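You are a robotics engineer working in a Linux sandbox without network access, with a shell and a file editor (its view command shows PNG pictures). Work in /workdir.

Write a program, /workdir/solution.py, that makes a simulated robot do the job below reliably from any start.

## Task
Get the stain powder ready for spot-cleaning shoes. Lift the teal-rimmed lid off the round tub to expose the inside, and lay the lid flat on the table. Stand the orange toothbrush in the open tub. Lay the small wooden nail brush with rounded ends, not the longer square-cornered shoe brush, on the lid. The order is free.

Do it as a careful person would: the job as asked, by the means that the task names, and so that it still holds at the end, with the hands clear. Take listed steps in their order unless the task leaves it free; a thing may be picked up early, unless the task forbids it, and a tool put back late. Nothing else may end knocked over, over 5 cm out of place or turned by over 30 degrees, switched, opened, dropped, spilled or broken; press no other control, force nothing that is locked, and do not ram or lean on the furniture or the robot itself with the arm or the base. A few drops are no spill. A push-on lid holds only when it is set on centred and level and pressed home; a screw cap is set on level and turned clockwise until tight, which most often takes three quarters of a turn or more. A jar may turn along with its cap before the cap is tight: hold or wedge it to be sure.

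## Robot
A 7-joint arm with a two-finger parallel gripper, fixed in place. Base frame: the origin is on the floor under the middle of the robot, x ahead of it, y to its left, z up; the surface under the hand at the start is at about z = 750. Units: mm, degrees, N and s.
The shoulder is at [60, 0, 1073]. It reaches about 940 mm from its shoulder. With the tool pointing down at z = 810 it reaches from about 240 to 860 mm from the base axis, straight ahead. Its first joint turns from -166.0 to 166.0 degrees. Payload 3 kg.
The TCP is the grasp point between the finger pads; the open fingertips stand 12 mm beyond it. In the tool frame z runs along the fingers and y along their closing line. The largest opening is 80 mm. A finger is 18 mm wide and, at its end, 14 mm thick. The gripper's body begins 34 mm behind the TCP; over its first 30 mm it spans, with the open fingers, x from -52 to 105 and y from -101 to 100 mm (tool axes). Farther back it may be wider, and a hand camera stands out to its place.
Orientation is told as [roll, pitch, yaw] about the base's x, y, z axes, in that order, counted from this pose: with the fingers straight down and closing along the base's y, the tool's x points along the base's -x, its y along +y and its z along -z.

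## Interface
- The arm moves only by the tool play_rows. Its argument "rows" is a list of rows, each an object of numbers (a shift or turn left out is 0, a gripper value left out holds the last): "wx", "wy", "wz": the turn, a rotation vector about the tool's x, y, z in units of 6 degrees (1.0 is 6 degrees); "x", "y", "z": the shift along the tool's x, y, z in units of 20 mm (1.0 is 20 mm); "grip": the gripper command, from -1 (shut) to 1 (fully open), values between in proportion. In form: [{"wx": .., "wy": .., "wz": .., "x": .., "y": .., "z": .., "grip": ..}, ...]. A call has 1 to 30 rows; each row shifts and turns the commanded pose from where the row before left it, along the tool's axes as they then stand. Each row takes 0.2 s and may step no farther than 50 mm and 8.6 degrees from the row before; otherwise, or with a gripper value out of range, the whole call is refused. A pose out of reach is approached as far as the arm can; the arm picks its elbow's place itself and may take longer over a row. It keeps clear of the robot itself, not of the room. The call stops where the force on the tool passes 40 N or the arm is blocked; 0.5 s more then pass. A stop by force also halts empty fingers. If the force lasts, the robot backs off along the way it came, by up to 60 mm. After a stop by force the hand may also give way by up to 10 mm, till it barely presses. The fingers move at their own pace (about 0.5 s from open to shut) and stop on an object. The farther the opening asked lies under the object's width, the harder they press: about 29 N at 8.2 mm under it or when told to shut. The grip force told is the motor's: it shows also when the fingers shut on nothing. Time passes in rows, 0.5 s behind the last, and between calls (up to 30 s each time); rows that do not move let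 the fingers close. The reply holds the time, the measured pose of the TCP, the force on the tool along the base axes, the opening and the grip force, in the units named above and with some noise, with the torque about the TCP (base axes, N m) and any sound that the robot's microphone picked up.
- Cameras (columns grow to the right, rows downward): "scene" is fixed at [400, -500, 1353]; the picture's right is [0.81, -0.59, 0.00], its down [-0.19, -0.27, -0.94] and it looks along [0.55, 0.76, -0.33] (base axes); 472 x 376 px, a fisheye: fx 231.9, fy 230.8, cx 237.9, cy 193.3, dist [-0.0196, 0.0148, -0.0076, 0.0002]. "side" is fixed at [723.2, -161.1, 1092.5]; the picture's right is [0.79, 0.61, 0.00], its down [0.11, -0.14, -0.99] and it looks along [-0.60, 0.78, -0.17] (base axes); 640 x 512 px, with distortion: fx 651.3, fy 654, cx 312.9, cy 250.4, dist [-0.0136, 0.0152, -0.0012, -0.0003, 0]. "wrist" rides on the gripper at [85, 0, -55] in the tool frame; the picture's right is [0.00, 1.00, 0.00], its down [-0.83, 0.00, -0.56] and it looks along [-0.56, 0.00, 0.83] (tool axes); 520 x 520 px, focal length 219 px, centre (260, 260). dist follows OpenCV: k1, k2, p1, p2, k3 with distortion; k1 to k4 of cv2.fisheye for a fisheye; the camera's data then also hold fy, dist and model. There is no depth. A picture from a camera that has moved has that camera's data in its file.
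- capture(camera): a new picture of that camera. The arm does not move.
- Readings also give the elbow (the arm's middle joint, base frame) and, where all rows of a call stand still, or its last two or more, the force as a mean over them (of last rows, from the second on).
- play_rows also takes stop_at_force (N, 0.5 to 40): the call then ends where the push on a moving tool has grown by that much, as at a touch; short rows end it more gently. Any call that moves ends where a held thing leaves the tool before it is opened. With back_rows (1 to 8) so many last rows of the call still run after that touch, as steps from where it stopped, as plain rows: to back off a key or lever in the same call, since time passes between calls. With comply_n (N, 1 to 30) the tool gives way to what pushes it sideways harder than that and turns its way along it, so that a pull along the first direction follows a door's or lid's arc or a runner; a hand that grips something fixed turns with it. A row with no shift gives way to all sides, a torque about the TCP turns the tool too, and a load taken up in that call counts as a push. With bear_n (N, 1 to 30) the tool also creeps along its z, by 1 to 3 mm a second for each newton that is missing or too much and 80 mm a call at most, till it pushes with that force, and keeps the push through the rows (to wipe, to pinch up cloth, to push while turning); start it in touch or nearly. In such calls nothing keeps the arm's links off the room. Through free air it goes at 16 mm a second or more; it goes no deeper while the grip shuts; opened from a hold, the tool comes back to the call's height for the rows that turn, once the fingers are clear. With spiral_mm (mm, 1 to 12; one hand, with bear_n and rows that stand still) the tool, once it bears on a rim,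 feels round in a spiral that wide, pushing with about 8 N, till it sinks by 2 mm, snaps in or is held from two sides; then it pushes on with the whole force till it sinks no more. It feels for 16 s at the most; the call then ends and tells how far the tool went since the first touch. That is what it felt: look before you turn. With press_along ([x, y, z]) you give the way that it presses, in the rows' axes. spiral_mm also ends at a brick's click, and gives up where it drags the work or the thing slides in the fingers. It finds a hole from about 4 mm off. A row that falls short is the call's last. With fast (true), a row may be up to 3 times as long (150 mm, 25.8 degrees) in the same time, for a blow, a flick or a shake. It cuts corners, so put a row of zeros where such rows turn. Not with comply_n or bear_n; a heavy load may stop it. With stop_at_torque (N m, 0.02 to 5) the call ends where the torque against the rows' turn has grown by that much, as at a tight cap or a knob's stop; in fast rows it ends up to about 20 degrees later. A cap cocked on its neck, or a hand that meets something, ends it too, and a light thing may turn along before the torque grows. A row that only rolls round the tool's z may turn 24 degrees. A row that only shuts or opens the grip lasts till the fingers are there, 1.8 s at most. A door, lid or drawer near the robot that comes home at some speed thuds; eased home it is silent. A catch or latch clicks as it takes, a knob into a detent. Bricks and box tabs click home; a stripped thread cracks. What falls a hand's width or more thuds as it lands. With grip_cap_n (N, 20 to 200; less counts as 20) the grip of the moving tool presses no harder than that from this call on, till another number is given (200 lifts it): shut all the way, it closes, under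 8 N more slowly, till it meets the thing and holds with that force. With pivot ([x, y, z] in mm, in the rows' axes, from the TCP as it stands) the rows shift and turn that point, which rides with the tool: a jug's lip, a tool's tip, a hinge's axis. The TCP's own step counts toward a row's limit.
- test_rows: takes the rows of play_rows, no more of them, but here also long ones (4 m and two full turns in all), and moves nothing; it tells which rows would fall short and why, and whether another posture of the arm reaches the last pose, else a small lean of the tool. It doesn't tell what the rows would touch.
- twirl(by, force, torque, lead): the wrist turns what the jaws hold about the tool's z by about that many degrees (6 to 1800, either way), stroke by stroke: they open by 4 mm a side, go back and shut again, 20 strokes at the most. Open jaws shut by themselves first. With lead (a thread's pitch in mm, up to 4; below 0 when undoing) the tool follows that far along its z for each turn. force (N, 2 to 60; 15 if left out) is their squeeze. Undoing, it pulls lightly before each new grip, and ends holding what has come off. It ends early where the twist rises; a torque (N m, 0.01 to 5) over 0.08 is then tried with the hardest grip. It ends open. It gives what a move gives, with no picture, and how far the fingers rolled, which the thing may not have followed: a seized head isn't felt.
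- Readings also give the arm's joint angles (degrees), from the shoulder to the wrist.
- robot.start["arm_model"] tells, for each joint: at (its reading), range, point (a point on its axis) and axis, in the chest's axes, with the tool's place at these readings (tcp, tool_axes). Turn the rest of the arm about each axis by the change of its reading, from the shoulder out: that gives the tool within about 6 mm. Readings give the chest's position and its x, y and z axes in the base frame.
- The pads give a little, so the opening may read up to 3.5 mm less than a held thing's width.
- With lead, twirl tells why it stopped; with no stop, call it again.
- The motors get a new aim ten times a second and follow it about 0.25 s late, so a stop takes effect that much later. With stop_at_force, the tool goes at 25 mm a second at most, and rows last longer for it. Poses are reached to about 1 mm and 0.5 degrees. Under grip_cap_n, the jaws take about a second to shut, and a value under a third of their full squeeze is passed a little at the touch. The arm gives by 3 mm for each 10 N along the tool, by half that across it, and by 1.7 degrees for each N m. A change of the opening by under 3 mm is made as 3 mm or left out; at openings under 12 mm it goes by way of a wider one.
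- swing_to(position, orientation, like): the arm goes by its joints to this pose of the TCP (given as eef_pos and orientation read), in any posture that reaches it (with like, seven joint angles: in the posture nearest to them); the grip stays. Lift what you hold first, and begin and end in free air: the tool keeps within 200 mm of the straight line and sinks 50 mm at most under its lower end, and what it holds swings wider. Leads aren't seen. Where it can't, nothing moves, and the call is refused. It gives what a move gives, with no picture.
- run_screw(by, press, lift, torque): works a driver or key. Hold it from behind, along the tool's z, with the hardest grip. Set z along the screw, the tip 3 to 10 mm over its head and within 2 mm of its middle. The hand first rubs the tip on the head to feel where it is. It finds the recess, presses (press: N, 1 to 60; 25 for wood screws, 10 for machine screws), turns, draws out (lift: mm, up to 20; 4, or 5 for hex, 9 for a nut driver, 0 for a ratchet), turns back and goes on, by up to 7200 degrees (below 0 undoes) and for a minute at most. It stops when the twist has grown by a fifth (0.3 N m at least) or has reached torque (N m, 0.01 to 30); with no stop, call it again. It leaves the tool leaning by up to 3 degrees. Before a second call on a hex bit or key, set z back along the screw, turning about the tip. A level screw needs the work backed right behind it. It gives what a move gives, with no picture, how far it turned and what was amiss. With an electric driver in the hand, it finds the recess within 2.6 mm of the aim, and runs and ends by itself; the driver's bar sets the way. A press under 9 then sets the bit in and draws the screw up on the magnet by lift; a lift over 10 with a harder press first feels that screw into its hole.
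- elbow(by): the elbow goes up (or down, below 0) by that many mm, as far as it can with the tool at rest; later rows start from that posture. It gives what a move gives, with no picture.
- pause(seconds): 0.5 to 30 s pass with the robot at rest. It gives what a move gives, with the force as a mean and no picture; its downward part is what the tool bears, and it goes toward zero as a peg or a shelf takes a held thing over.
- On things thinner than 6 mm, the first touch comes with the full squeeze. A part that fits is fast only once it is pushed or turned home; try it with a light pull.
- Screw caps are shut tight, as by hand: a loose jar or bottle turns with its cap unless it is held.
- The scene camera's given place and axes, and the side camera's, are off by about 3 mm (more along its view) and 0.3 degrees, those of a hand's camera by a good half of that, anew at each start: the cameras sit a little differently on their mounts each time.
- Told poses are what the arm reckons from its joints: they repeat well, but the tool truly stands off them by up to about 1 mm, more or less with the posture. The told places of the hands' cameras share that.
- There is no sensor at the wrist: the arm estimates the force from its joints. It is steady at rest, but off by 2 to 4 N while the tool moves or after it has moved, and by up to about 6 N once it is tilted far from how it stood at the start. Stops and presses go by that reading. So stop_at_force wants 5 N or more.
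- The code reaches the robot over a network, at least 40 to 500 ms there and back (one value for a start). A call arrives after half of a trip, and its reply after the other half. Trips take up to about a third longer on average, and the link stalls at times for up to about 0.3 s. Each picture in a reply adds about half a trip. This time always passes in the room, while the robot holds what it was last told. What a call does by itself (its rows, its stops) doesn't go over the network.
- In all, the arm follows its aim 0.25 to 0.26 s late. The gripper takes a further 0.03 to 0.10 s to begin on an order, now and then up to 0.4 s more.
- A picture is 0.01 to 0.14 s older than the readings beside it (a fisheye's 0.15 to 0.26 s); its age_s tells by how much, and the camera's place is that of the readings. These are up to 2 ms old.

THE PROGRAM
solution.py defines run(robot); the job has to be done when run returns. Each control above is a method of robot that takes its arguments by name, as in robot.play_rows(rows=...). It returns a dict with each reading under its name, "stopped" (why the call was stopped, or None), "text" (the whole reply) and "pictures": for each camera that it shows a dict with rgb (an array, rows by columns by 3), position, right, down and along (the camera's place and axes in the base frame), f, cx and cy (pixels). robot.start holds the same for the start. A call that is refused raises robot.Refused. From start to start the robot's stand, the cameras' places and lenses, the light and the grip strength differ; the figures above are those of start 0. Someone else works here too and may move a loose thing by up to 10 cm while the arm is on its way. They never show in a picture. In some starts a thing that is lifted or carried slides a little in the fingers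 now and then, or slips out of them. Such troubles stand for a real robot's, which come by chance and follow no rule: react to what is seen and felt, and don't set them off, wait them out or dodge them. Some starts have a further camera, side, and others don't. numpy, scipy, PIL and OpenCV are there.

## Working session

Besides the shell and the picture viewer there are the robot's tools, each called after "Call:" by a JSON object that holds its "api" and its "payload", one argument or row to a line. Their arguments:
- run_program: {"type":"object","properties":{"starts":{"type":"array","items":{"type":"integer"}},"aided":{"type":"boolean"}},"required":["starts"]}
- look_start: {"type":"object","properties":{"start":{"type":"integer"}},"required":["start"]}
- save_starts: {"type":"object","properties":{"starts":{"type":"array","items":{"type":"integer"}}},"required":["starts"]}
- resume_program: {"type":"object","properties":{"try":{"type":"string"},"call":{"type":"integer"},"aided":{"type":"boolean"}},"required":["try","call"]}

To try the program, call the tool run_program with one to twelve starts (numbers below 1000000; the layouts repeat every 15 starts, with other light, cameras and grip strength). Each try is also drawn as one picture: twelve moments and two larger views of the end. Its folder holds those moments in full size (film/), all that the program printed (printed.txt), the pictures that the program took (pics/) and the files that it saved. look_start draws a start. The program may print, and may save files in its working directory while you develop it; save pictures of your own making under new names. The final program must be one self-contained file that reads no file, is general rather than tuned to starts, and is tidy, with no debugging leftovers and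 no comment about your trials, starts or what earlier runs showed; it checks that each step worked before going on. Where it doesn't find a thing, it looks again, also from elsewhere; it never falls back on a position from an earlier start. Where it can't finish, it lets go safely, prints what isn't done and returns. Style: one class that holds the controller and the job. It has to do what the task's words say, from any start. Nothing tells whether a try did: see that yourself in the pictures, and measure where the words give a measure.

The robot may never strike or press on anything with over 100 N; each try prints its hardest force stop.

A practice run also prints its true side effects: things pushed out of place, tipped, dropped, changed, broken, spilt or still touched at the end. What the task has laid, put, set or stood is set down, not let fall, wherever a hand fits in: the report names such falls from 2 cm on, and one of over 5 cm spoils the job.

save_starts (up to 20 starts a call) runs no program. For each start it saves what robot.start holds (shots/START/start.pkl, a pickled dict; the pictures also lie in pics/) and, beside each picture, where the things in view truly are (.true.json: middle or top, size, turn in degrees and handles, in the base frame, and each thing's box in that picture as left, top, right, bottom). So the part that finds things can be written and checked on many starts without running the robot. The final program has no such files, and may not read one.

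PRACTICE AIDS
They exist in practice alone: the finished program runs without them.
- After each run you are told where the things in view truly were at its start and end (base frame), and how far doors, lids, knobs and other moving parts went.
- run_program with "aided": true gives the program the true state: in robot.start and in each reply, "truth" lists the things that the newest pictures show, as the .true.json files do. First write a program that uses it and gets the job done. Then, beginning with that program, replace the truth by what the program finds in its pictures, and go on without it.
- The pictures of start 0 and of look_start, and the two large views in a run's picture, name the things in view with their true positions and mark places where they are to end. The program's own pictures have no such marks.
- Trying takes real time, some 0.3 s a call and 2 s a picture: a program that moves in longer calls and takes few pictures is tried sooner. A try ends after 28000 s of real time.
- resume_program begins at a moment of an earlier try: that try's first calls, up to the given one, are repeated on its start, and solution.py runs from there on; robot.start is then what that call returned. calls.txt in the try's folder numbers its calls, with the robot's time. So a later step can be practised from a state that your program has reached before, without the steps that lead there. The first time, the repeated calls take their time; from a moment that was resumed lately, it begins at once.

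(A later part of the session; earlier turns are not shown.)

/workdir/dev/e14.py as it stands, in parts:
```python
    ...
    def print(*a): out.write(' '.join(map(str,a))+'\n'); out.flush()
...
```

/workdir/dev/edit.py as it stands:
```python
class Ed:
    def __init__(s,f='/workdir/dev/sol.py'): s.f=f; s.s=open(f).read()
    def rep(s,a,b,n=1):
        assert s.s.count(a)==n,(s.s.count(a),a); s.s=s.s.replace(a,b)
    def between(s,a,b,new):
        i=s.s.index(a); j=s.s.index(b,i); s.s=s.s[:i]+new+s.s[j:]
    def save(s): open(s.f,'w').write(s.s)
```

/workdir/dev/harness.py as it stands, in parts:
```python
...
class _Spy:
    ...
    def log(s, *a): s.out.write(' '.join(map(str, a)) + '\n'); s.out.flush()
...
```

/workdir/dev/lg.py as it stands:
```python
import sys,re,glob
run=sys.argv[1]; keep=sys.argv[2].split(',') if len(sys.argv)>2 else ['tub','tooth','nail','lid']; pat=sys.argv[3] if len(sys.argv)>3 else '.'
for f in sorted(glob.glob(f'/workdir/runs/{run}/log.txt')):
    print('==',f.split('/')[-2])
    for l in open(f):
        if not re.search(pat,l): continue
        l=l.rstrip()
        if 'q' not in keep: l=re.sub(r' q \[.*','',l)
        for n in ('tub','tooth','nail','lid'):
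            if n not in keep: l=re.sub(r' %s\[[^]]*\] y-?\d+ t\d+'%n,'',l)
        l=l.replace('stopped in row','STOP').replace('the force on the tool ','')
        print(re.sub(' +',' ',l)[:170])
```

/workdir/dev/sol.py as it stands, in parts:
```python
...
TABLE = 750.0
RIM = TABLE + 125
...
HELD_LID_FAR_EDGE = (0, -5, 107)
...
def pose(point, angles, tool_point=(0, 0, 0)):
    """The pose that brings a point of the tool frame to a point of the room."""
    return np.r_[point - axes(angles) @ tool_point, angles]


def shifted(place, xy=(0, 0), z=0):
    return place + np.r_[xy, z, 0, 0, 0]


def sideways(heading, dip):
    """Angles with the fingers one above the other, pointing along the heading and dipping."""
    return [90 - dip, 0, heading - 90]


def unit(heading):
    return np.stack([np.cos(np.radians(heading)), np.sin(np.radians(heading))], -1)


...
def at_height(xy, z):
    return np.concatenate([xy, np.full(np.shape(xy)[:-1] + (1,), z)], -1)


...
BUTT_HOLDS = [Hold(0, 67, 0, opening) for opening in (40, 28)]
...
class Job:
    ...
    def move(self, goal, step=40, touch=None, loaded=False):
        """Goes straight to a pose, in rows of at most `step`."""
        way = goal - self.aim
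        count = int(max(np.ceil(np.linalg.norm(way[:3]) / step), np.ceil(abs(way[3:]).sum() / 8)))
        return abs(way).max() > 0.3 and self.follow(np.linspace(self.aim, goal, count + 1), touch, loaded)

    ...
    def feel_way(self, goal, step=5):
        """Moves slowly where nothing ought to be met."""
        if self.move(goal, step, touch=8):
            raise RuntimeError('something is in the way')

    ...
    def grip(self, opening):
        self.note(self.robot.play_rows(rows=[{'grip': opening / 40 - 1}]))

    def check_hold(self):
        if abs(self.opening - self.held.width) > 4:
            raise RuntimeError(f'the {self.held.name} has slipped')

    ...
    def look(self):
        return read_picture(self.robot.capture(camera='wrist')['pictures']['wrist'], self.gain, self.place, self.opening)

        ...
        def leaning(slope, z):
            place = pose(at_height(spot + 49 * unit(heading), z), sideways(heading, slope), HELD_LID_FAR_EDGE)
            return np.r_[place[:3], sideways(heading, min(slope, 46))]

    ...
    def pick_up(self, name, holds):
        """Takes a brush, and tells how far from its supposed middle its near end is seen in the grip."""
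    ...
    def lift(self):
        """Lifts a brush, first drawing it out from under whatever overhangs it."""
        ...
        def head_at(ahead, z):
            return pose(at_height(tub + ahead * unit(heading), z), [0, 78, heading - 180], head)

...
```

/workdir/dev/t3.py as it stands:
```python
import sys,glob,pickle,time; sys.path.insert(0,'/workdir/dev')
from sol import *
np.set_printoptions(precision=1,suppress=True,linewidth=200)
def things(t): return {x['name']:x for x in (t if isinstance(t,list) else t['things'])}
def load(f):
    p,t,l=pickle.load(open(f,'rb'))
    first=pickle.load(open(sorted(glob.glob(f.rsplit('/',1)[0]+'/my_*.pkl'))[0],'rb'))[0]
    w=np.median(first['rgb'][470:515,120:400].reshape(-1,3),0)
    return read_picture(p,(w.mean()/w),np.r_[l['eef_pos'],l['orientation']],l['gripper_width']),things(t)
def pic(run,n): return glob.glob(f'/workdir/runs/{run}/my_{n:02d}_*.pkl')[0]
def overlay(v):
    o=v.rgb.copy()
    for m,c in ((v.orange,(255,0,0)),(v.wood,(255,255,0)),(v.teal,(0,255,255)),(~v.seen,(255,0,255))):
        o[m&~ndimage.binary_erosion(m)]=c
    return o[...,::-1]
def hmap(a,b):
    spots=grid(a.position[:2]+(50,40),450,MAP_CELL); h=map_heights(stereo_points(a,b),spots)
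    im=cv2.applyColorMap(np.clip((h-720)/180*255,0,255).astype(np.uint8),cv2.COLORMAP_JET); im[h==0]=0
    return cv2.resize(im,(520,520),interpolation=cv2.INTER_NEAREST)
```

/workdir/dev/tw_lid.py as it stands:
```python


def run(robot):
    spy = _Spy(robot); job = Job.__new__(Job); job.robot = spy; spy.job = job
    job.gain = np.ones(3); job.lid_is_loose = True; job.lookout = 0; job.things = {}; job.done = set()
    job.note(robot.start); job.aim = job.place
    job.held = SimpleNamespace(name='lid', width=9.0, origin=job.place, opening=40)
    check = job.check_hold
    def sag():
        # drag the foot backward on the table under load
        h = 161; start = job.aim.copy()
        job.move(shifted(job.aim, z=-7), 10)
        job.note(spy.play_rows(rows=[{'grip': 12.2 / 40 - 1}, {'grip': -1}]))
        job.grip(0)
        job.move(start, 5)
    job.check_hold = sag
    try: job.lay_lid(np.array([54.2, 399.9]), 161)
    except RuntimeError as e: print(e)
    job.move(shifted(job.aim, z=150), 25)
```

```bash
cd /workdir && python dev/lg.py "049_start31" lid '.' | cut -c1-170
```

```text
== 049_start31
1 lay_lid:632 45.9 [109,382,903,90,0,71] w 9.0 lid[62,399,901] y0 t1 HELD[-1,-2,50] 
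2 lay_lid:633 48.1 [4,418,870,44,0,71] w 9.0 lid[-26,429,832] y8 t47 HELD[-1,-4,50] 
3 sag:914 48.9 [4,418,862,44,0,71] w 9.0 lid[-27,430,825] y8 t47 HELD[-1,-3,50] 
4 sag:915 50.1 [3,418,863,44,0,71] w 0.0 lid[-27,428,801] y15 t62 HELD[0,-20,66] 
5 sag:916 50.9 [3,418,863,44,0,71] w 0.0 lid[-27,428,801] y15 t62 HELD[0,-20,66] 
6 sag:917 51.9 [3,418,870,44,0,71] w 0.0 lid[0,418,755] y3 t0 HELD[0,-78,84] 
7 lay_lid:637 53.5 [20,412,865,44,0,71] w 0.0 lid[0,418,755] y3 t0 HELD[0,-61,94] 
8 lay_lid:637 55.0 [38,405,860,44,0,71] w 0.0 lid[0,418,755] y3 t0 HELD[0,-44,103] 
9 lay_lid:637 56.4 [51,401,854,44,0,71] w 0.0 lid[0,418,755] y3 t0 HELD[0,-30,108] 
10 lay_lid:637 58.0 [64,397,844,44,0,71] w 0.0 lid[0,418,755] y3 t0 HELD[0,-14,111] 
11 lay_lid:638 59.6 [75,393,832,44,0,71] w 0.0 lid[0,418,755] y3 t0 HELD[0,3,110] 
12 lay_lid:639 60.8 [75,393,832,44,0,71] w 80.0 lid[0,418,755] y3 t0 HELD[0,3,110] 
13 lay_lid:641 63.2 [82,391,800,44,0,71] w 80.0 lid[0,418,755] y3 t0 
14 lay_lid:641 64.5 [79,391,785,22,0,71] w 80.0 lid[0,418,755] y3 t0 
15 lay_lid:641 66.5 [105,382,785,22,0,71] w 80.0 lid[0,418,755] y3 t0 
16 run:921 68.3 [106,383,935,22,0,71] w 80.0 lid[0,418,755] y3 t0 
```

```bash
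cd /workdir && python - <<'EOF'
s=open('dev/tw_lid.py').read()
a=s.index("        job.move(shifted(job.aim, z=-7)"); b=s.index("    job.check_hold = sag")
s=s[:a]+'''        foot = np.array([54.2, 399.9]) + 49 * unit(h)
        job.move(pose(at_height(foot, TABLE + 12), sideways(h, 82), HELD_LID_FAR_EDGE), 10)
        job.move(shifted(job.aim, z=-20), 2, touch=10)
        job.move(shifted(job.aim, z=-4), 2, loaded=True)
        for dip in (72, 62, 54, 46):
            job.move(np.r_[job.aim[:2], job.aim[2] - 0.3, sideways(h, dip)], loaded=True)
        job.move(shifted(job.aim, z=12), 5)
        job.move(start, 5)
'''+s[b:]
open('dev/tw_lid.py','w').write(s)
EOF
cat dev/sol.py dev/harness.py dev/tw_lid.py > solution.py
```

```text
(no output)
```

Call:
{"api": "resume_program", "payload": {
  "try": "046_start31",
  "call": 35,
  "aided": true
}}

```text
start 31: the program ran to its end; ended at 76 s after 21 calls; force stops 0; side effects: none; picture: runs/050_start31/film.png
truly, at the start (base frame, mm): stain powder tub middle [180.0, 520.0, 813.0], turned 0.0 degrees; toothbrush middle [380.0, 400.0, 758.0], turned 0.0 degrees; nail brush middle [360.0, 530.0, 767.0], turned 0.0 degrees; lid middle [180.0, 520.0, 874.0], turned 0.0 degrees; scrubber handle middle [471.0, 611.0, 803.0], turned to 14.9 degrees (shut 0.0, open 80.0)
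truly, at the end (base frame, mm): stain powder tub middle [172.0, 523.0, 813.0], turned 0.0 degrees; toothbrush middle [380.0, 400.0, 758.0], turned 0.0 degrees; nail brush middle [360.0, 530.0, 767.0], turned 0.0 degrees; lid middle [59.0, 398.0, 755.0], turned -1.0 degrees; front box flap middle [-185.0, 580.0, 954.0], turned to 0.1 degrees (shut -245.0, open 0.0); charging lead plug middle [19.0, 695.0, 753.0], turned -105.0 degrees; right box flap middle [4.0, 794.0, 955.0], turned to 0.1 degrees (shut -255.0, open 0.0)
truly, parts that move: scrubber handle turns from 0 (shut) to 80 (open) degrees: 14.9 at the start, 14.9 to 14.9 on the way, 14.9 at the end; front box flap turns from -245 (shut) to 0 (open) degrees: 0.1 at the start, 0.1 to 0.1 on the way, 0.1 at the end; right box flap turns from -255 (shut) to 0 (open) degrees: 0.1 at the start, 0.1 to 0.1 on the way, 0.1 at the end
```

```bash
cd /workdir && python dev/lg.py "050_start31" lid '.' | cut -c1-170
```

```text
== 050_start31
1 lay_lid:632 45.9 [109,382,903,90,0,71] w 9.0 lid[62,399,901] y0 t1 HELD[-1,-2,50] 
2 lay_lid:633 48.1 [3,418,870,44,0,71] w 9.0 lid[-27,430,832] y8 t47 HELD[-2,-3,50] 
3 sag:915 49.7 [17,413,870,8,0,71] w 9.0 lid[13,416,819] y50 t83 HELD[-2,-3,51] 
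4 sag:916 52.1 [18,413,856,8,0,71] w 9.0 lid[14,416,806] y51 t83 HELD[-1,-3,51] STOP 9: changed by as much a 
5 sag:917 53.1 [18,414,856,8,0,71] w 9.0 lid[14,416,806] y51 t83 HELD[-1,-3,50] 
6 sag:919 54.1 [18,413,856,18,-1,71] w 8.6 lid[14,416,806] y49 t83 HELD[-1,-12,49] 
7 sag:919 55.1 [19,413,856,28,0,71] w 9.0 lid[15,416,806] y47 t81 HELD[-1,-19,46] 
8 sag:919 55.9 [21,412,855,35,0,71] w 9.6 lid[16,415,806] y42 t79 HELD[0,-24,44] 
9 sag:919 56.7 [21,412,855,43,0,71] w 12.2 lid[16,415,806] y42 t79 HELD[-1,-29,40] 
10 sag:920 57.9 [17,413,863,44,0,71] w 9.0 lid[0,420,815] y20 t65 HELD[-1,-20,47] 
11 sag:921 59.2 [3,417,869,44,0,71] w 9.0 lid[-14,424,822] y20 t66 HELD[-1,-20,47] 
12 lay_lid:637 60.8 [21,411,864,44,0,71] w 9.0 lid[4,418,816] y20 t65 HELD[-1,-20,47] 
13 lay_lid:637 62.4 [37,405,860,44,0,71] w 9.0 lid[20,412,812] y20 t66 HELD[-1,-20,47] 
14 lay_lid:637 63.8 [50,401,853,44,0,71] w 9.0 lid[33,407,806] y20 t66 HELD[-1,-20,46] 
15 lay_lid:637 65.4 [65,396,845,44,0,71] w 8.6 lid[42,404,800] y15 t59 HELD[0,-14,49] 
16 lay_lid:638 66.9 [72,394,839,44,0,71] w 8.6 lid[45,403,798] y11 t52 HELD[0,-8,50] STOP 5: changed by as much a 
17 lay_lid:639 68.1 [72,394,839,44,0,71] w 79.7 lid[57,399,785] y4 t34 HELD[0,-26,50] 
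18 lay_lid:641 70.9 [82,391,800,44,0,71] w 79.7 lid[61,397,767] y0 t13 
19 lay_lid:641 72.2 [79,392,785,22,0,71] w 79.7 lid[59,398,755] y0 t0 
20 lay_lid:641 74.2 [106,383,785,22,0,71] w 79.7 lid[59,398,755] y-1 t0 
21 run:925 76.0 [104,382,935,22,0,71] w 79.7 lid[59,398,755] y-1 t0 
```

```bash
cd /workdir/dev && python - <<'EOF'
from edit import Ed
e=Ed()
e.rep('''        for slope, gap in ((80, 8), (70, 7), (62, 6), (54, 4)):
            self.move(leaning(slope, TABLE + gap), 4, touch=20)
        self.move(leaning(46, TABLE + 1), 4, touch=10)
''','''        for slope, gap in ((80, 8), (70, 7), (62, 6), (54, 4), (46, 1)):
            self.move(leaning(slope, TABLE + gap), 4, touch=18)
''')
e.save()
import re,glob,numpy as np
# drift of each held thing between the first and later readings of one hold
for d in sorted(glob.glob('/workdir/runs/03[2-9]_*')+glob.glob('/workdir/runs/04[0-6]_*')):
    try: L=open(d+'/log.txt').read().split('\n')
    except: continue
    first=None; worst=0
    for l in L+['x w 1 ']:
        if ' w ' not in l: continue
        m=re.search(r'(\w+)\[[-\d,]+\] y(-?\d+) t(\d+) HELD\[([-\d,]+)\]',l); w=float(re.search(r' w (\S+)',l).group(1))
        if m and m.group(1)!='lid' and first and m.group(1)==first[0] and abs(w-first[2])<3:
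            h=np.array(eval(m.group(4))); dd=np.linalg.norm(h-first[1])
            if dd>worst: worst=dd; info=(l.split()[1],h,m.group(3))
        elif m and m.group(1)!='lid' and ' lift' in l and w>2 and not first:
            first=(m.group(1),np.array(eval(m.group(4))),w); worst=0
        elif first:
            if worst>4: print(d.split('/')[-1],first,round(worst),info)
            first=None
EOF
```

```text
041_start25 ('tooth', array([-70,   0,   6]), 13.3) 4 ('stand_toot:810', array([-71,  -1,   2]), '74')
042_start37 ('tooth', array([-69,   1,  21]), 13.3) 13 ('stand_toot:816', array([-70,  -1,   8]), '79')
046_start31 ('tooth', array([-67,  -1,   5]), 13.8) 9 ('stand_toot:821', array([-76,  -1,   5]), '79')
```

```bash
cd /workdir/dev && python lg.py 042_start37 tooth 'pick_up|lift:|watch|stand' | tail -14 | cut -c1-140; python - <<'EOF'
from t3 import *
ims=[]
for run in ('042_start37','042_start28','046_start31'):
    fs=sorted(glob.glob(f'/workdir/runs/{run}/my_*.pkl'))
    k=[i for i,f in enumerate(fs) if 'watch_tub' in f and 'pick_up' in fs[i-1]][-1]
    for f in fs[k-1:k+1]:
        v,t=load(f); ims.append(cv2.resize(v.rgb[250:450,210:310,::-1],(250,500),interpolation=cv2.INTER_CUBIC))
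cv2.imwrite('v.png',np.hstack(ims))
EOF
```

```text
91 pick_up:704 PIC my_19_pick_up tooth[380,400,759] y1 t6
92 lift:725 127.9 [310,399,805,0,0,0] w 13.3 tooth[379,399,784] y0 t13 HELD[-69,1,21] 
93 watch_tub:509 129.5 [310,398,921,0,0,0] w 13.3 tooth[379,399,900] y0 t13 HELD[-69,1,21] 
94 watch_tub:509 131.7 [235,520,1037,0,0,0] w 13.3 tooth[304,521,1015] y0 t13 HELD[-69,1,22] 
95 watch_tub:510 PIC my_20_watch_tub tooth[304,521,1015] y0 t13
96 stand_toot:811 135.5 [148,537,1062,1,78,-32] w 13.3 tooth[143,541,990] y108 t91 HELD[-69,1,21] 
97 stand_toot:813 138.9 [148,536,992,1,78,-32] w 13.3 tooth[143,541,920] y108 t91 HELD[-69,1,22] 
98 stand_toot:814 140.6 [134,545,942,0,78,-33] w 13.3 tooth[137,543,871] y-36 t82 HELD[-70,-1,12] 
99 stand_toot:815 143.2 [134,546,919,1,78,-32] w 13.3 tooth[139,541,848] y-35 t79 HELD[-71,-1,9] STOP 10: changed by as much 
100 stand_toot:816 144.0 [134,546,920,1,78,-32] w 13.3 tooth[139,541,850] y-35 t79 HELD[-70,-1,8] 
101 stand_toot:817 145.0 [134,546,920,1,78,-32] w 19.1 tooth[139,541,849] y-35 t79 HELD[-70,-1,8] 
102 stand_toot:818 146.6 [134,546,920,1,78,-32] w 59.8 tooth[139,541,849] y-35 t79 HELD[-71,-1,9] 
103 stand_toot:819 148.6 [171,521,964,1,78,-32] w 59.8 tooth[139,541,849] y-35 t79 
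PRINT Done: the toothbrush stands in the tub.
```

View /workdir/dev/v.png

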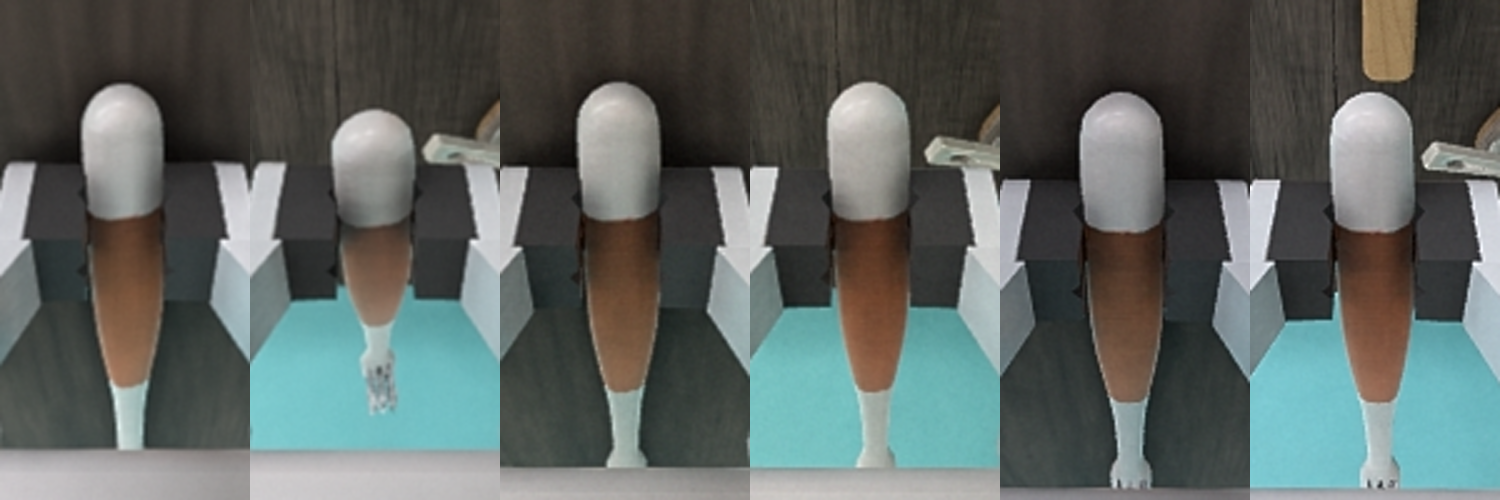

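```bash
cd /workdir/dev && python - <<'EOF'
from edit import Ed
e=Ed()
e.rep('''# What is known of the things:''','''def held_grip_end(view):
    """The picture row at which the held toothbrush's orange grip ends; it rises where the brush sags."""
    strip = view.redness[350:420, 248:273]
    return 350 + np.argmin(np.r_[np.percentile(strip, 75, axis=1) > 0.1, False])


# What is known of the things:''')
e.rep('''    view.teal = (hue''','''    view.redness = (rgb[..., 0] - rgb[..., 2]) / (rgb.sum(-1) + 0.01)
    view.teal = (hue''')
e.rep('''        """Takes a brush, and tells how far from its supposed middle its near end is seen in the grip."""''','''        """Takes a brush, and notes how it lies in the grip."""''')
e.rep('''            raise RuntimeError(f'the {name} is not held as planned')
        self.lift()
        return end
''','''            raise RuntimeError(f'the {name} is not held as planned')
        self.held.view, self.held.end = view, end
        self.lift()
''')
e.rep('''        end = self.pick_up('toothbrush', BUTT_HOLDS)
        head = (end - 259, 0, 6.5)
''','''        self.pick_up('toothbrush', BUTT_HOLDS)
        head = (self.held.end - 259, 0, 6.5)
''')
e.rep('''        self.check_hold()
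        self.feel_way(head_at(0, RIM - 40), 8)
''','''        self.check_hold()
        if held_grip_end(self.look()) < held_grip_end(self.held.view) - 20:
            raise RuntimeError('the toothbrush has sagged in the fingers')
        self.feel_way(head_at(0, RIM - 40), 8)
''')
e.save()
EOF
python - <<'EOF'
from t3 import *
out=[]
for d in sorted(glob.glob('/workdir/runs/03[6-7]_*')+glob.glob('/workdir/runs/04[1-6]_*')):
    fs=sorted(glob.glob(d+'/my_*.pkl'))
    for k,f in enumerate(fs):
        if 'watch_tub' in f and 'pick_up' in fs[k-1]:
            a,b=(int(held_grip_end(load(x)[0])) for x in fs[k-1:k+1]); out.append(f"{a}{b-a:+d}"+('' if abs(a-b)<4 else '('+d.split('/')[-1]+')'))
print(' '.join(out))
EOF
cd ..; cat dev/sol.py dev/harness.py > solution.py
```

```text
405+0 408+0 405+0 409+0 406+1 410+0 405+1 412+0 408+1 407+1 405+1 411-3 402+1 407+1 408-5(037_start8) 409+0 407-4(041_start16) 409+1 411+1 408-3 406-1 406+1 405+0 408+1 408+0 407+0 406+1 407+1 409+0 406+0 406+0 409+1 411+1 408+1 407+0 406+0 404+0 411+0 406+1 403-27(042_start37) 411+1 404+1 409+0 411+1 408+0 404+1 406+1 408+0 410+0
```

Call:
{"api": "run_program", "payload": {
  "starts": [50,51,52,53,54,55,56,57,58,59],
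  "aided": true
}}

```text
start 50: the program ran to its end; ended at 218 s after 117 calls; force stops 0; side effects: none; picture: runs/051_start50/film.png
truly, at the start (base frame, mm): stain powder tub middle [130.0, 570.0, 813.0], turned 0.0 degrees; toothbrush middle [330.0, 450.0, 758.0], turned 0.0 degrees; nail brush middle [310.0, 580.0, 767.0], turned 0.0 degrees; lid middle [130.0, 570.0, 874.0], turned 0.0 degrees; front box flap middle [-235.0, 630.0, 954.0], turned to 0.1 degrees (shut -245.0, open 0.0); right box flap middle [-46.0, 844.0, 955.0], turned to 0.1 degrees (shut -255.0, open 0.0); tan sandal middle [-123.0, 809.0, 971.0], turned 71.0 degrees
truly, at the end (base frame, mm): stain powder tub middle [123.0, 573.0, 813.0], turned 0.0 degrees; toothbrush middle [93.0, 586.0, 848.0], turned -26.0 degrees; nail brush middle [51.0, 429.0, 776.0], turned 8.0 degrees; lid middle [54.0, 431.0, 755.0], turned 0.0 degrees; scrubber handle middle [421.0, 661.0, 803.0], turned to 14.9 degrees (shut 0.0, open 80.0)
truly, parts that move: front box flap turns from -245 (shut) to 0 (open) degrees: 0.1 at the start, 0.1 to 0.1 on the way, 0.1 at the end; right box flap turns from -255 (shut) to 0 (open) degrees: 0.1 at the start, 0.1 to 0.1 on the way, 0.1 at the end; scrubber handle turns from 0 (shut) to 80 (open) degrees: 14.9 at the start, 14.9 to 14.9 on the way, 14.9 at the end
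Done: the lid lies on the table.
Done: the nail brush lies on the lid.
Done: the toothbrush stands in the tub.

start 51: the program ran to its end; ended at 188 s after 118 calls; force stops 0; side effects: none; picture: runs/051_start51/film.png
truly, at the start (base frame, mm): stain powder tub middle [180.0, 570.0, 813.0], turned 0.0 degrees; toothbrush middle [380.0, 450.0, 758.0], turned 0.0 degrees; nail brush middle [360.0, 580.0, 767.0], turned 0.0 degrees; lid middle [180.0, 570.0, 874.0], turned 0.0 degrees; front box flap middle [-185.0, 630.0, 954.0], turned to 0.1 degrees (shut -245.0, open 0.0); tan sandal middle [-73.0, 809.0, 971.0], turned 71.0 degrees; right box flap middle [4.0, 844.0, 955.0], turned to 0.1 degrees (shut -255.0, open 0.0)
truly, at the end (base frame, mm): stain powder tub middle [171.0, 574.0, 813.0], turned -1.0 degrees; toothbrush middle [142.0, 592.0, 848.0], turned -30.0 degrees; nail brush middle [68.0, 449.0, 776.0], turned 7.0 degrees; lid middle [70.0, 447.0, 755.0], turned -1.0 degrees
truly, parts that move: front box flap turns from -245 (shut) to 0 (open) degrees: 0.1 at the start, 0.1 to 0.1 on the way, 0.1 at the end; right box flap turns from -255 (shut) to 0 (open) degrees: 0.1 at the start, 0.1 to 0.1 on the way, 0.1 at the end; scrubber handle turns from 0 (shut) to 80 (open) degrees: 14.9 at the start, 14.9 to 14.9 on the way, 14.9 at the end
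Done: the lid lies on the table.
Done: the nail brush lies on the lid.
Done: the toothbrush stands in the tub.

start 52: the program ran to its end; ended at 280 s after 204 calls; force stops 0; side effects: none; picture: runs/051_start52/film.png
truly, at the start (base frame, mm): stain powder tub middle [180.0, 520.0, 813.0], turned 0.0 degrees; toothbrush middle [380.0, 400.0, 758.0], turned 0.0 degrees; nail brush middle [360.0, 530.0, 767.0], turned 0.0 degrees; lid middle [180.0, 520.0, 874.0], turned 0.0 degrees
truly, at the end (base frame, mm): stain powder tub middle [175.0, 522.0, 813.0], turned 0.0 degrees; toothbrush middle [148.0, 541.0, 848.0], turned -31.0 degrees; nail brush middle [129.0, 370.0, 776.0], turned 56.0 degrees; lid middle [128.0, 370.0, 755.0], turned -1.0 degrees; shoe rack middle [381.0, 846.0, 1148.0], turned 0.0 degrees; black trainer middle [303.0, 874.0, 1282.0], turned 0.0 degrees; scrubber handle middle [471.0, 611.0, 803.0], turned to 14.9 degrees (shut 0.0, open 80.0); right box flap middle [4.0, 794.0, 955.0], turned to 0.1 degrees (shut -255.0, open 0.0); black boot middle [513.0, 845.0, 1296.0], turned 93.0 degrees; white scrubber middle [505.0, 678.0, 778.0], turned 63.0 degrees; cream charging lead middle [552.0, 745.0, 850.0]
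truly, parts that move: scrubber handle turns from 0 (shut) to 80 (open) degrees: 14.9 at the start, 14.9 to 14.9 on the way, 14.9 at the end; right box flap turns from -255 (shut) to 0 (open) degrees: 0.1 at the start, 0.1 to 0.1 on the way, 0.1 at the end; front box flap turns from -245 (shut) to 0 (open) degrees: 0.1 at the start, 0.1 to 0.1 on the way, 0.1 at the end
Trouble: stopped in row 11: the held thing left the tool; the commande
Trouble: stopped in row 19: the held thing left the tool; the commande
Trouble: stopped in row 8: the held thing left the tool; the commanded
Trouble: the toothbrush is not in sight
Done: the lid lies on the table.
Done: the nail brush lies on the lid.
Done: the toothbrush stands in the tub.

start 53: the program ran to its end; ended at 182 s after 118 calls; force stops 0; side effects: none; picture: runs/051_start53/film.png
truly, at the start (base frame, mm): stain powder tub middle [130.0, 570.0, 813.0], turned 0.0 degrees; toothbrush middle [330.0, 450.0, 758.0], turned 0.0 degrees; nail brush middle [310.0, 580.0, 767.0], turned 0.0 degrees; lid middle [130.0, 570.0, 874.0], turned 0.0 degrees; scrubber handle middle [421.0, 661.0, 803.0], turned to 14.9 degrees (shut 0.0, open 80.0)
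truly, at the end (base frame, mm): stain powder tub middle [121.0, 573.0, 813.0], turned -1.0 degrees; toothbrush middle [91.0, 589.0, 848.0], turned -28.0 degrees; nail brush middle [51.0, 432.0, 776.0], turned 8.0 degrees; lid middle [52.0, 432.0, 755.0], turned 1.0 degrees; scrubber handle middle [421.0, 661.0, 803.0], turned to 14.9 degrees (shut 0.0, open 80.0)
truly, parts that move: scrubber handle turns from 0 (shut) to 80 (open) degrees: 14.9 at the start, 14.9 to 14.9 on the way, 14.9 at the end; right box flap turns from -255 (shut) to 0 (open) degrees: 0.1 at the start, 0.1 to 0.1 on the way, 0.1 at the end; front box flap turns from -245 (shut) to 0 (open) degrees: 0.1 at the start, 0.1 to 0.1 on the way, 0.1 at the end
Done: the lid lies on the table.
Done: the nail brush lies on the lid.
Done: the toothbrush stands in the tub.

start 54: the program ran to its end; ended at 271 s after 210 calls; force stops 0; side effects: none; picture: runs/051_start54/film.png
truly, at the start (base frame, mm): stain powder tub middle [130.0, 570.0, 813.0], turned 0.0 degrees; toothbrush middle [330.0, 450.0, 758.0], turned 0.0 degrees; nail brush middle [310.0, 580.0, 767.0], turned 0.0 degrees; lid middle [130.0, 570.0, 874.0], turned 0.0 degrees; front box flap middle [-235.0, 630.0, 954.0], turned to 0.1 degrees (shut -245.0, open 0.0); tan sandal middle [-123.0, 809.0, 971.0], turned 71.0 degrees; red trainer middle [-238.0, 854.0, 943.0], turned 76.0 degrees; right box flap middle [-46.0, 844.0, 955.0], turned to 0.1 degrees (shut -255.0, open 0.0)
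truly, at the end (base frame, mm): stain powder tub middle [118.0, 574.0, 813.0], turned -2.0 degrees; toothbrush middle [87.0, 588.0, 848.0], turned -25.0 degrees; nail brush middle [53.0, 432.0, 776.0], turned 68.0 degrees; lid middle [56.0, 432.0, 755.0], turned 1.0 degrees; scrubber handle middle [421.0, 661.0, 803.0], turned to 14.9 degrees (shut 0.0, open 80.0)
truly, parts that move: front box flap turns from -245 (shut) to 0 (open) degrees: 0.1 at the start, 0.1 to 0.1 on the way, 0.1 at the end; right box flap turns from -255 (shut) to 0 (open) degrees: 0.1 at the start, 0.1 to 0.1 on the way, 0.1 at the end; scrubber handle turns from 0 (shut) to 80 (open) degrees: 14.9 at the start, 14.9 to 14.9 on the way, 14.9 at the end
Trouble: the fingers missed the nail brush
Trouble: stopped in row 3: the held thing left the tool; the commanded
Trouble: stopped in row 14: the held thing left the tool; the commande
Trouble: stopped in row 12: the held thing left the tool; the commande
Done: the lid lies on the table.
Done: the nail brush lies on the lid.
Done: the toothbrush stands in the tub.

start 55: the program ran to its end; ended at 211 s after 133 calls; force stops 0; side effects: none; picture: runs/051_start55/film.png
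truly, at the start (base frame, mm): stain powder tub middle [130.0, 570.0, 813.0], turned 0.0 degrees; toothbrush middle [330.0, 450.0, 758.0], turned 0.0 degrees; nail brush middle [310.0, 580.0, 767.0], turned 0.0 degrees; lid middle [130.0, 570.0, 874.0], turned 0.0 degrees
truly, at the end (base frame, mm): stain powder tub middle [125.0, 572.0, 813.0], turned 0.0 degrees; toothbrush middle [94.0, 588.0, 848.0], turned -27.0 degrees; nail brush middle [57.0, 429.0, 776.0], turned 7.0 degrees; lid middle [57.0, 430.0, 755.0], turned 1.0 degrees; scrubber handle middle [421.0, 661.0, 803.0], turned to 14.9 degrees (shut 0.0, open 80.0)
truly, parts that move: scrubber handle turns from 0 (shut) to 80 (open) degrees: 14.9 at the start, 14.9 to 14.9 on the way, 14.9 at the end; right box flap turns from -255 (shut) to 0 (open) degrees: 0.1 at the start, 0.1 to 0.1 on the way, 0.1 at the end; front box flap turns from -245 (shut) to 0 (open) degrees: 0.1 at the start, 0.1 to 0.1 on the way, 0.1 at the end
Trouble: the nail brush is no longer where it was
Done: the lid lies on the table.
Done: the nail brush lies on the lid.
Done: the toothbrush stands in the tub.

start 56: the program ran to its end; ended at 175 s after 118 calls; force stops 0; side effects: none; picture: runs/051_start56/film.png
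truly, at the start (base frame, mm): stain powder tub middle [130.0, 570.0, 813.0], turned 0.0 degrees; toothbrush middle [330.0, 450.0, 758.0], turned 0.0 degrees; nail brush middle [310.0, 580.0, 767.0], turned 0.0 degrees; lid middle [130.0, 570.0, 874.0], turned 0.0 degrees; scrubber handle middle [421.0, 661.0, 803.0], turned to 14.9 degrees (shut 0.0, open 80.0)
truly, at the end (base frame, mm): stain powder tub middle [122.0, 574.0, 813.0], turned 1.0 degrees; toothbrush middle [91.0, 589.0, 848.0], turned -29.0 degrees; nail brush middle [52.0, 434.0, 776.0], turned 8.0 degrees; lid middle [52.0, 435.0, 755.0], turned 2.0 degrees; scrubber handle middle [421.0, 661.0, 803.0], turned to 14.9 degrees (shut 0.0, open 80.0)
truly, parts that move: scrubber handle turns from 0 (shut) to 80 (open) degrees: 14.9 at the start, 14.9 to 14.9 on the way, 14.9 at the end; right box flap turns from -255 (shut) to 0 (open) degrees: 0.1 at the start, 0.1 to 0.1 on the way, 0.1 at the end; front box flap turns from -245 (shut) to 0 (open) degrees: 0.1 at the start, 0.1 to 0.1 on the way, 0.1 at the end
Done: the lid lies on the table.
Done: the nail brush lies on the lid.
Done: the toothbrush stands in the tub.

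start 57: the program ran to its end; ended at 281 s after 181 calls; force stops 0; side effects: none; picture: runs/051_start57/film.png
truly, at the start (base frame, mm): stain powder tub middle [130.0, 570.0, 813.0], turned 0.0 degrees; toothbrush middle [330.0, 450.0, 758.0], turned 0.0 degrees; nail brush middle [310.0, 580.0, 767.0], turned 0.0 degrees; lid middle [130.0, 570.0, 874.0], turned 0.0 degrees; front box flap middle [-235.0, 630.0, 954.0], turned to 0.1 degrees (shut -245.0, open 0.0); tan sandal middle [-123.0, 809.0, 971.0], turned 71.0 degrees; right box flap middle [-46.0, 844.0, 955.0], turned to 0.1 degrees (shut -255.0, open 0.0); red trainer middle [-238.0, 854.0, 943.0], turned 76.0 degrees
truly, at the end (base frame, mm): stain powder tub middle [124.0, 572.0, 813.0], turned 1.0 degrees; toothbrush middle [94.0, 589.0, 848.0], turned -28.0 degrees; nail brush middle [57.0, 431.0, 776.0], turned 23.0 degrees; lid middle [54.0, 431.0, 755.0], turned 0.0 degrees; scrubber handle middle [421.0, 661.0, 803.0], turned to 14.9 degrees (shut 0.0, open 80.0)
truly, parts that move: front box flap turns from -245 (shut) to 0 (open) degrees: 0.1 at the start, 0.1 to 0.1 on the way, 0.1 at the end; right box flap turns from -255 (shut) to 0 (open) degrees: 0.1 at the start, 0.1 to 0.1 on the way, 0.1 at the end; scrubber handle turns from 0 (shut) to 80 (open) degrees: 14.9 at the start, 14.9 to 14.9 on the way, 14.9 at the end
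Trouble: the nail brush is no longer where it was
Trouble: stopped in row 5: the held thing left the tool; the commanded
Trouble: stopped in row 4: the held thing left the tool; the commanded
Done: the lid lies on the table.
Done: the nail brush lies on the lid.
Done: the toothbrush stands in the tub.

start 58: the program ran to its end; ended at 160 s after 118 calls; force stops 0; side effects: none; picture: runs/051_start58/film.png
truly, at the start (base frame, mm): stain powder tub middle [130.0, 570.0, 813.0], turned 0.0 degrees; toothbrush middle [330.0, 450.0, 758.0], turned 0.0 degrees; nail brush middle [310.0, 580.0, 767.0], turned 0.0 degrees; lid middle [130.0, 570.0, 874.0], turned 0.0 degrees; front box flap middle [-235.0, 630.0, 954.0], turned to 0.1 degrees (shut -245.0, open 0.0); tan sandal middle [-123.0, 809.0, 971.0], turned 71.0 degrees; navy deck shoe middle [-163.0, 780.0, 870.0], turned 87.0 degrees; right box flap middle [-46.0, 844.0, 955.0], turned to 0.1 degrees (shut -255.0, open 0.0); red trainer middle [-238.0, 854.0, 943.0], turned 76.0 degrees
truly, at the end (base frame, mm): stain powder tub middle [127.0, 572.0, 813.0], turned 1.0 degrees; toothbrush middle [113.0, 576.0, 838.0], turned -23.0 degrees; nail brush middle [72.0, 427.0, 776.0], turned 5.0 degrees; lid middle [70.0, 428.0, 755.0], turned -1.0 degrees; scrubber handle middle [421.0, 661.0, 803.0], turned to 14.9 degrees (shut 0.0, open 80.0)
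truly, parts that move: front box flap turns from -245 (shut) to 0 (open) degrees: 0.1 at the start, 0.1 to 0.1 on the way, 0.1 at the end; right box flap turns from -255 (shut) to 0 (open) degrees: 0.1 at the start, 0.1 to 0.1 on the way, 0.1 at the end; scrubber handle turns from 0 (shut) to 80 (open) degrees: 14.9 at the start, 14.9 to 14.9 on the way, 14.9 at the end
Done: the lid lies on the table.
Done: the nail brush lies on the lid.
Done: the toothbrush stands in the tub.

start 59: the program ran to its end; ended at 256 s after 165 calls; force stops 0; side effects: none; picture: runs/051_start59/film.png
truly, at the start (base frame, mm): stain powder tub middle [130.0, 570.0, 813.0], turned 0.0 degrees; toothbrush middle [330.0, 450.0, 758.0], turned 0.0 degrees; nail brush middle [310.0, 580.0, 767.0], turned 0.0 degrees; lid middle [130.0, 570.0, 874.0], turned 0.0 degrees; front box flap middle [-235.0, 630.0, 954.0], turned to 0.1 degrees (shut -245.0, open 0.0); tan sandal middle [-123.0, 809.0, 971.0], turned 71.0 degrees; right box flap middle [-46.0, 844.0, 955.0], turned to 0.1 degrees (shut -255.0, open 0.0); navy deck shoe middle [-163.0, 780.0, 870.0], turned 87.0 degrees
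truly, at the end (base frame, mm): stain powder tub middle [122.0, 574.0, 813.0], turned -1.0 degrees; toothbrush middle [92.0, 590.0, 848.0], turned -30.0 degrees; nail brush middle [69.0, 432.0, 777.0], turned 21.0 degrees; lid middle [66.0, 429.0, 755.0], turned 0.0 degrees; scrubber handle middle [421.0, 661.0, 803.0], turned to 14.9 degrees (shut 0.0, open 80.0)
truly, parts that move: front box flap turns from -245 (shut) to 0 (open) degrees: 0.1 at the start, 0.1 to 0.1 on the way, 0.1 at the end; right box flap turns from -255 (shut) to 0 (open) degrees: 0.1 at the start, 0.1 to 0.1 on the way, 0.1 at the end; scrubber handle turns from 0 (shut) to 80 (open) degrees: 14.9 at the start, 14.9 to 14.9 on the way, 14.9 at the end
Trouble: stopped in row 9: the held thing left the tool; the commanded
Trouble: stopped in row 5: the held thing left the tool; the commanded
Done: the lid lies on the table.
Done: the nail brush lies on the lid.
Done: the toothbrush stands in the tub.
```

```bash
cd /workdir/dev && python lg.py 051_start58 tooth,tub 'stand|survey.*PIC' | tail -16 | cut -c1-170; python lg.py 051_start52 tooth,nail 'PRINT|STOP|pick_up.*PIC' | cut -c1-190;  python lg.py 051_start59 nail 'PRINT|STOP|pick_up.*PIC' | cut -c1-190; python - <<'EOF'
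from t3 import *
out=[];ims=[]
for d in sorted(glob.glob('/workdir/runs/051_*')):
    fs=sorted(glob.glob(d+'/my_*.pkl'))
    for k,f in enumerate(fs):
        if 'stand_tooth' in f:
            kk=max(i for i in range(k) if 'pick_up' in fs[i])
            a,b=(int(held_grip_end(load(x)[0])) for x in (fs[kk],f)); out.append(f"{a}{b-a:+d}")
            ims.append(cv2.resize(load(f)[0].rgb[250:450,210:310,::-1],(150,300),interpolation=cv2.INTER_CUBIC))
print(' '.join(out)); cv2.imwrite('v.png',np.hstack(ims))
EOF
```

```text
82 survey:456 PIC my_15_survey tub[127,572,813] y1 t0 tooth[330,450,758] y0 t0
84 survey:456 PIC my_16_survey tub[127,572,813] y1 t0 tooth[330,450,758] y0 t0
99 stand_toot:824 136.8 [107,583,1061,0,78,-27] w 13.6 tub[127,572,813] y1 t0 tooth[115,579,1000] y-28 t78 HELD[-61,0,4] 
100 stand_toot:826 PIC my_21_stand_toothbrush tub[127,572,813] y1 t0 tooth[115,579,1000] y-28 t78
101 stand_toot:828 140.4 [107,583,991,0,78,-27] w 13.4 tub[127,572,813] y1 t0 tooth[115,580,930] y-28 t78 HELD[-61,1,4] 
102 stand_toot:829 141.9 [92,590,940,0,78,-27] w 13.4 tub[127,572,813] y1 t0 tooth[99,587,879] y-28 t78 HELD[-61,0,4] 
103 stand_toot:830 145.1 [92,591,910,1,78,-27] w 13.4 tub[127,572,813] y1 t0 tooth[100,587,849] y-28 t78 HELD[-61,0,4] STOP 13: changed by as much 
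104 stand_toot:831 145.9 [92,591,911,1,78,-27] w 13.4 tub[127,572,813] y1 t0 tooth[100,587,850] y-28 t78 HELD[-61,0,4] 
105 stand_toot:832 147.2 [92,591,911,1,78,-27] w 19.6 tub[127,572,813] y1 t0 tooth[113,576,838] y-23 t57 HELD[-76,-3,-10] 
106 stand_toot:833 148.2 [92,591,911,1,78,-27] w 59.5 tub[127,572,813] y1 t0 tooth[113,576,838] y-23 t57 HELD[-76,-3,-10] 
107 stand_toot:834 150.1 [132,570,955,0,78,-27] w 59.5 tub[127,572,813] y1 t0 tooth[113,576,838] y-23 t57 
112 survey:456 PIC my_22_survey tub[127,572,813] y1 t0 tooth[113,576,838] y-23 t57
114 survey:456 PIC my_23_survey tub[127,572,813] y1 t0 tooth[113,576,838] y-23 t57
116 survey:456 PIC my_24_survey tub[127,572,813] y1 t0 tooth[113,576,838] y-23 t57
118 survey:456 PIC my_25_survey tub[127,572,813] y1 t0 tooth[113,576,838] y-23 t57
PRINT Done: the toothbrush stands in the tub.
== 051_start52
66 pick_up:716 PIC my_11_pick_up tooth[380,400,758] y0 t0 nail[360,529,767] y0 t0
PRINT Trouble: STOP 11: the held thing left the tool; the commanded pose is now the measured one
90 pick_up:716 PIC my_18_pick_up tooth[380,398,759] y-1 t6 nail[335,452,767] y54 t0
PRINT Trouble: STOP 19: the held thing left the tool; the commanded pose is now the measured one
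115 pick_up:716 PIC my_25_pick_up tooth[463,375,758] y0 t0 nail[335,452,767] y54 t0
PRINT Trouble: STOP 8: the held thing left the tool; the commanded pose is now the measured one
PRINT Trouble: the toothbrush is not in sight
152 pick_up:716 PIC my_37_pick_up tooth[467,374,758] y0 t14 nail[376,359,774] y58 t171
180 pick_up:716 PIC my_45_pick_up tooth[467,375,759] y1 t4 nail[129,370,776] y56 t180
PRINT Done: the lid lies on the table.
PRINT Done: the nail brush lies on the lid.
PRINT Done: the toothbrush stands in the tub.
== 051_start59
66 pick_up:716 PIC my_11_pick_up nail[310,580,767] y0 t0
PRINT Trouble: STOP 9: the held thing left the tool; the commanded pose is now the measured one
90 pick_up:716 PIC my_18_pick_up nail[286,526,767] y39 t0
123 pick_up:716 PIC my_27_pick_up nail[283,528,767] y40 t0
PRINT Trouble: STOP 5: the held thing left the tool; the commanded pose is now the measured one
147 pick_up:716 PIC my_34_pick_up nail[322,530,768] y23 t90
PRINT Done: the lid lies on the table.
PRINT Done: the nail brush lies on the lid.
PRINT Done: the toothbrush stands in the tub.
410+1 409+0 407+0 407+0 410+1 407-4 410+0 402+0 409+0 408+0
```

View /workdir/dev/v.png

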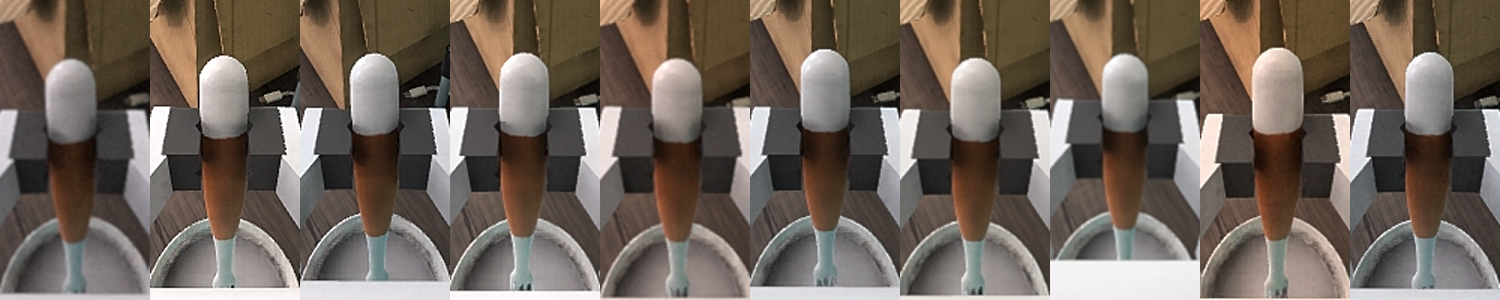

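```bash
cd /workdir && cp dev/sol.py dev/sol_v4.py && cp dev/sol.py solution.py && python -m pyflakes solution.py 2>/dev/null; awk 'length>120{print FILENAME": "FNR": "length}' solution.py; grep -nE 'open\(|truth|pickle|imwrite' solution.py; wc -l solution.py
```

```text
solution.py: 443: 121
865 solution.py
```

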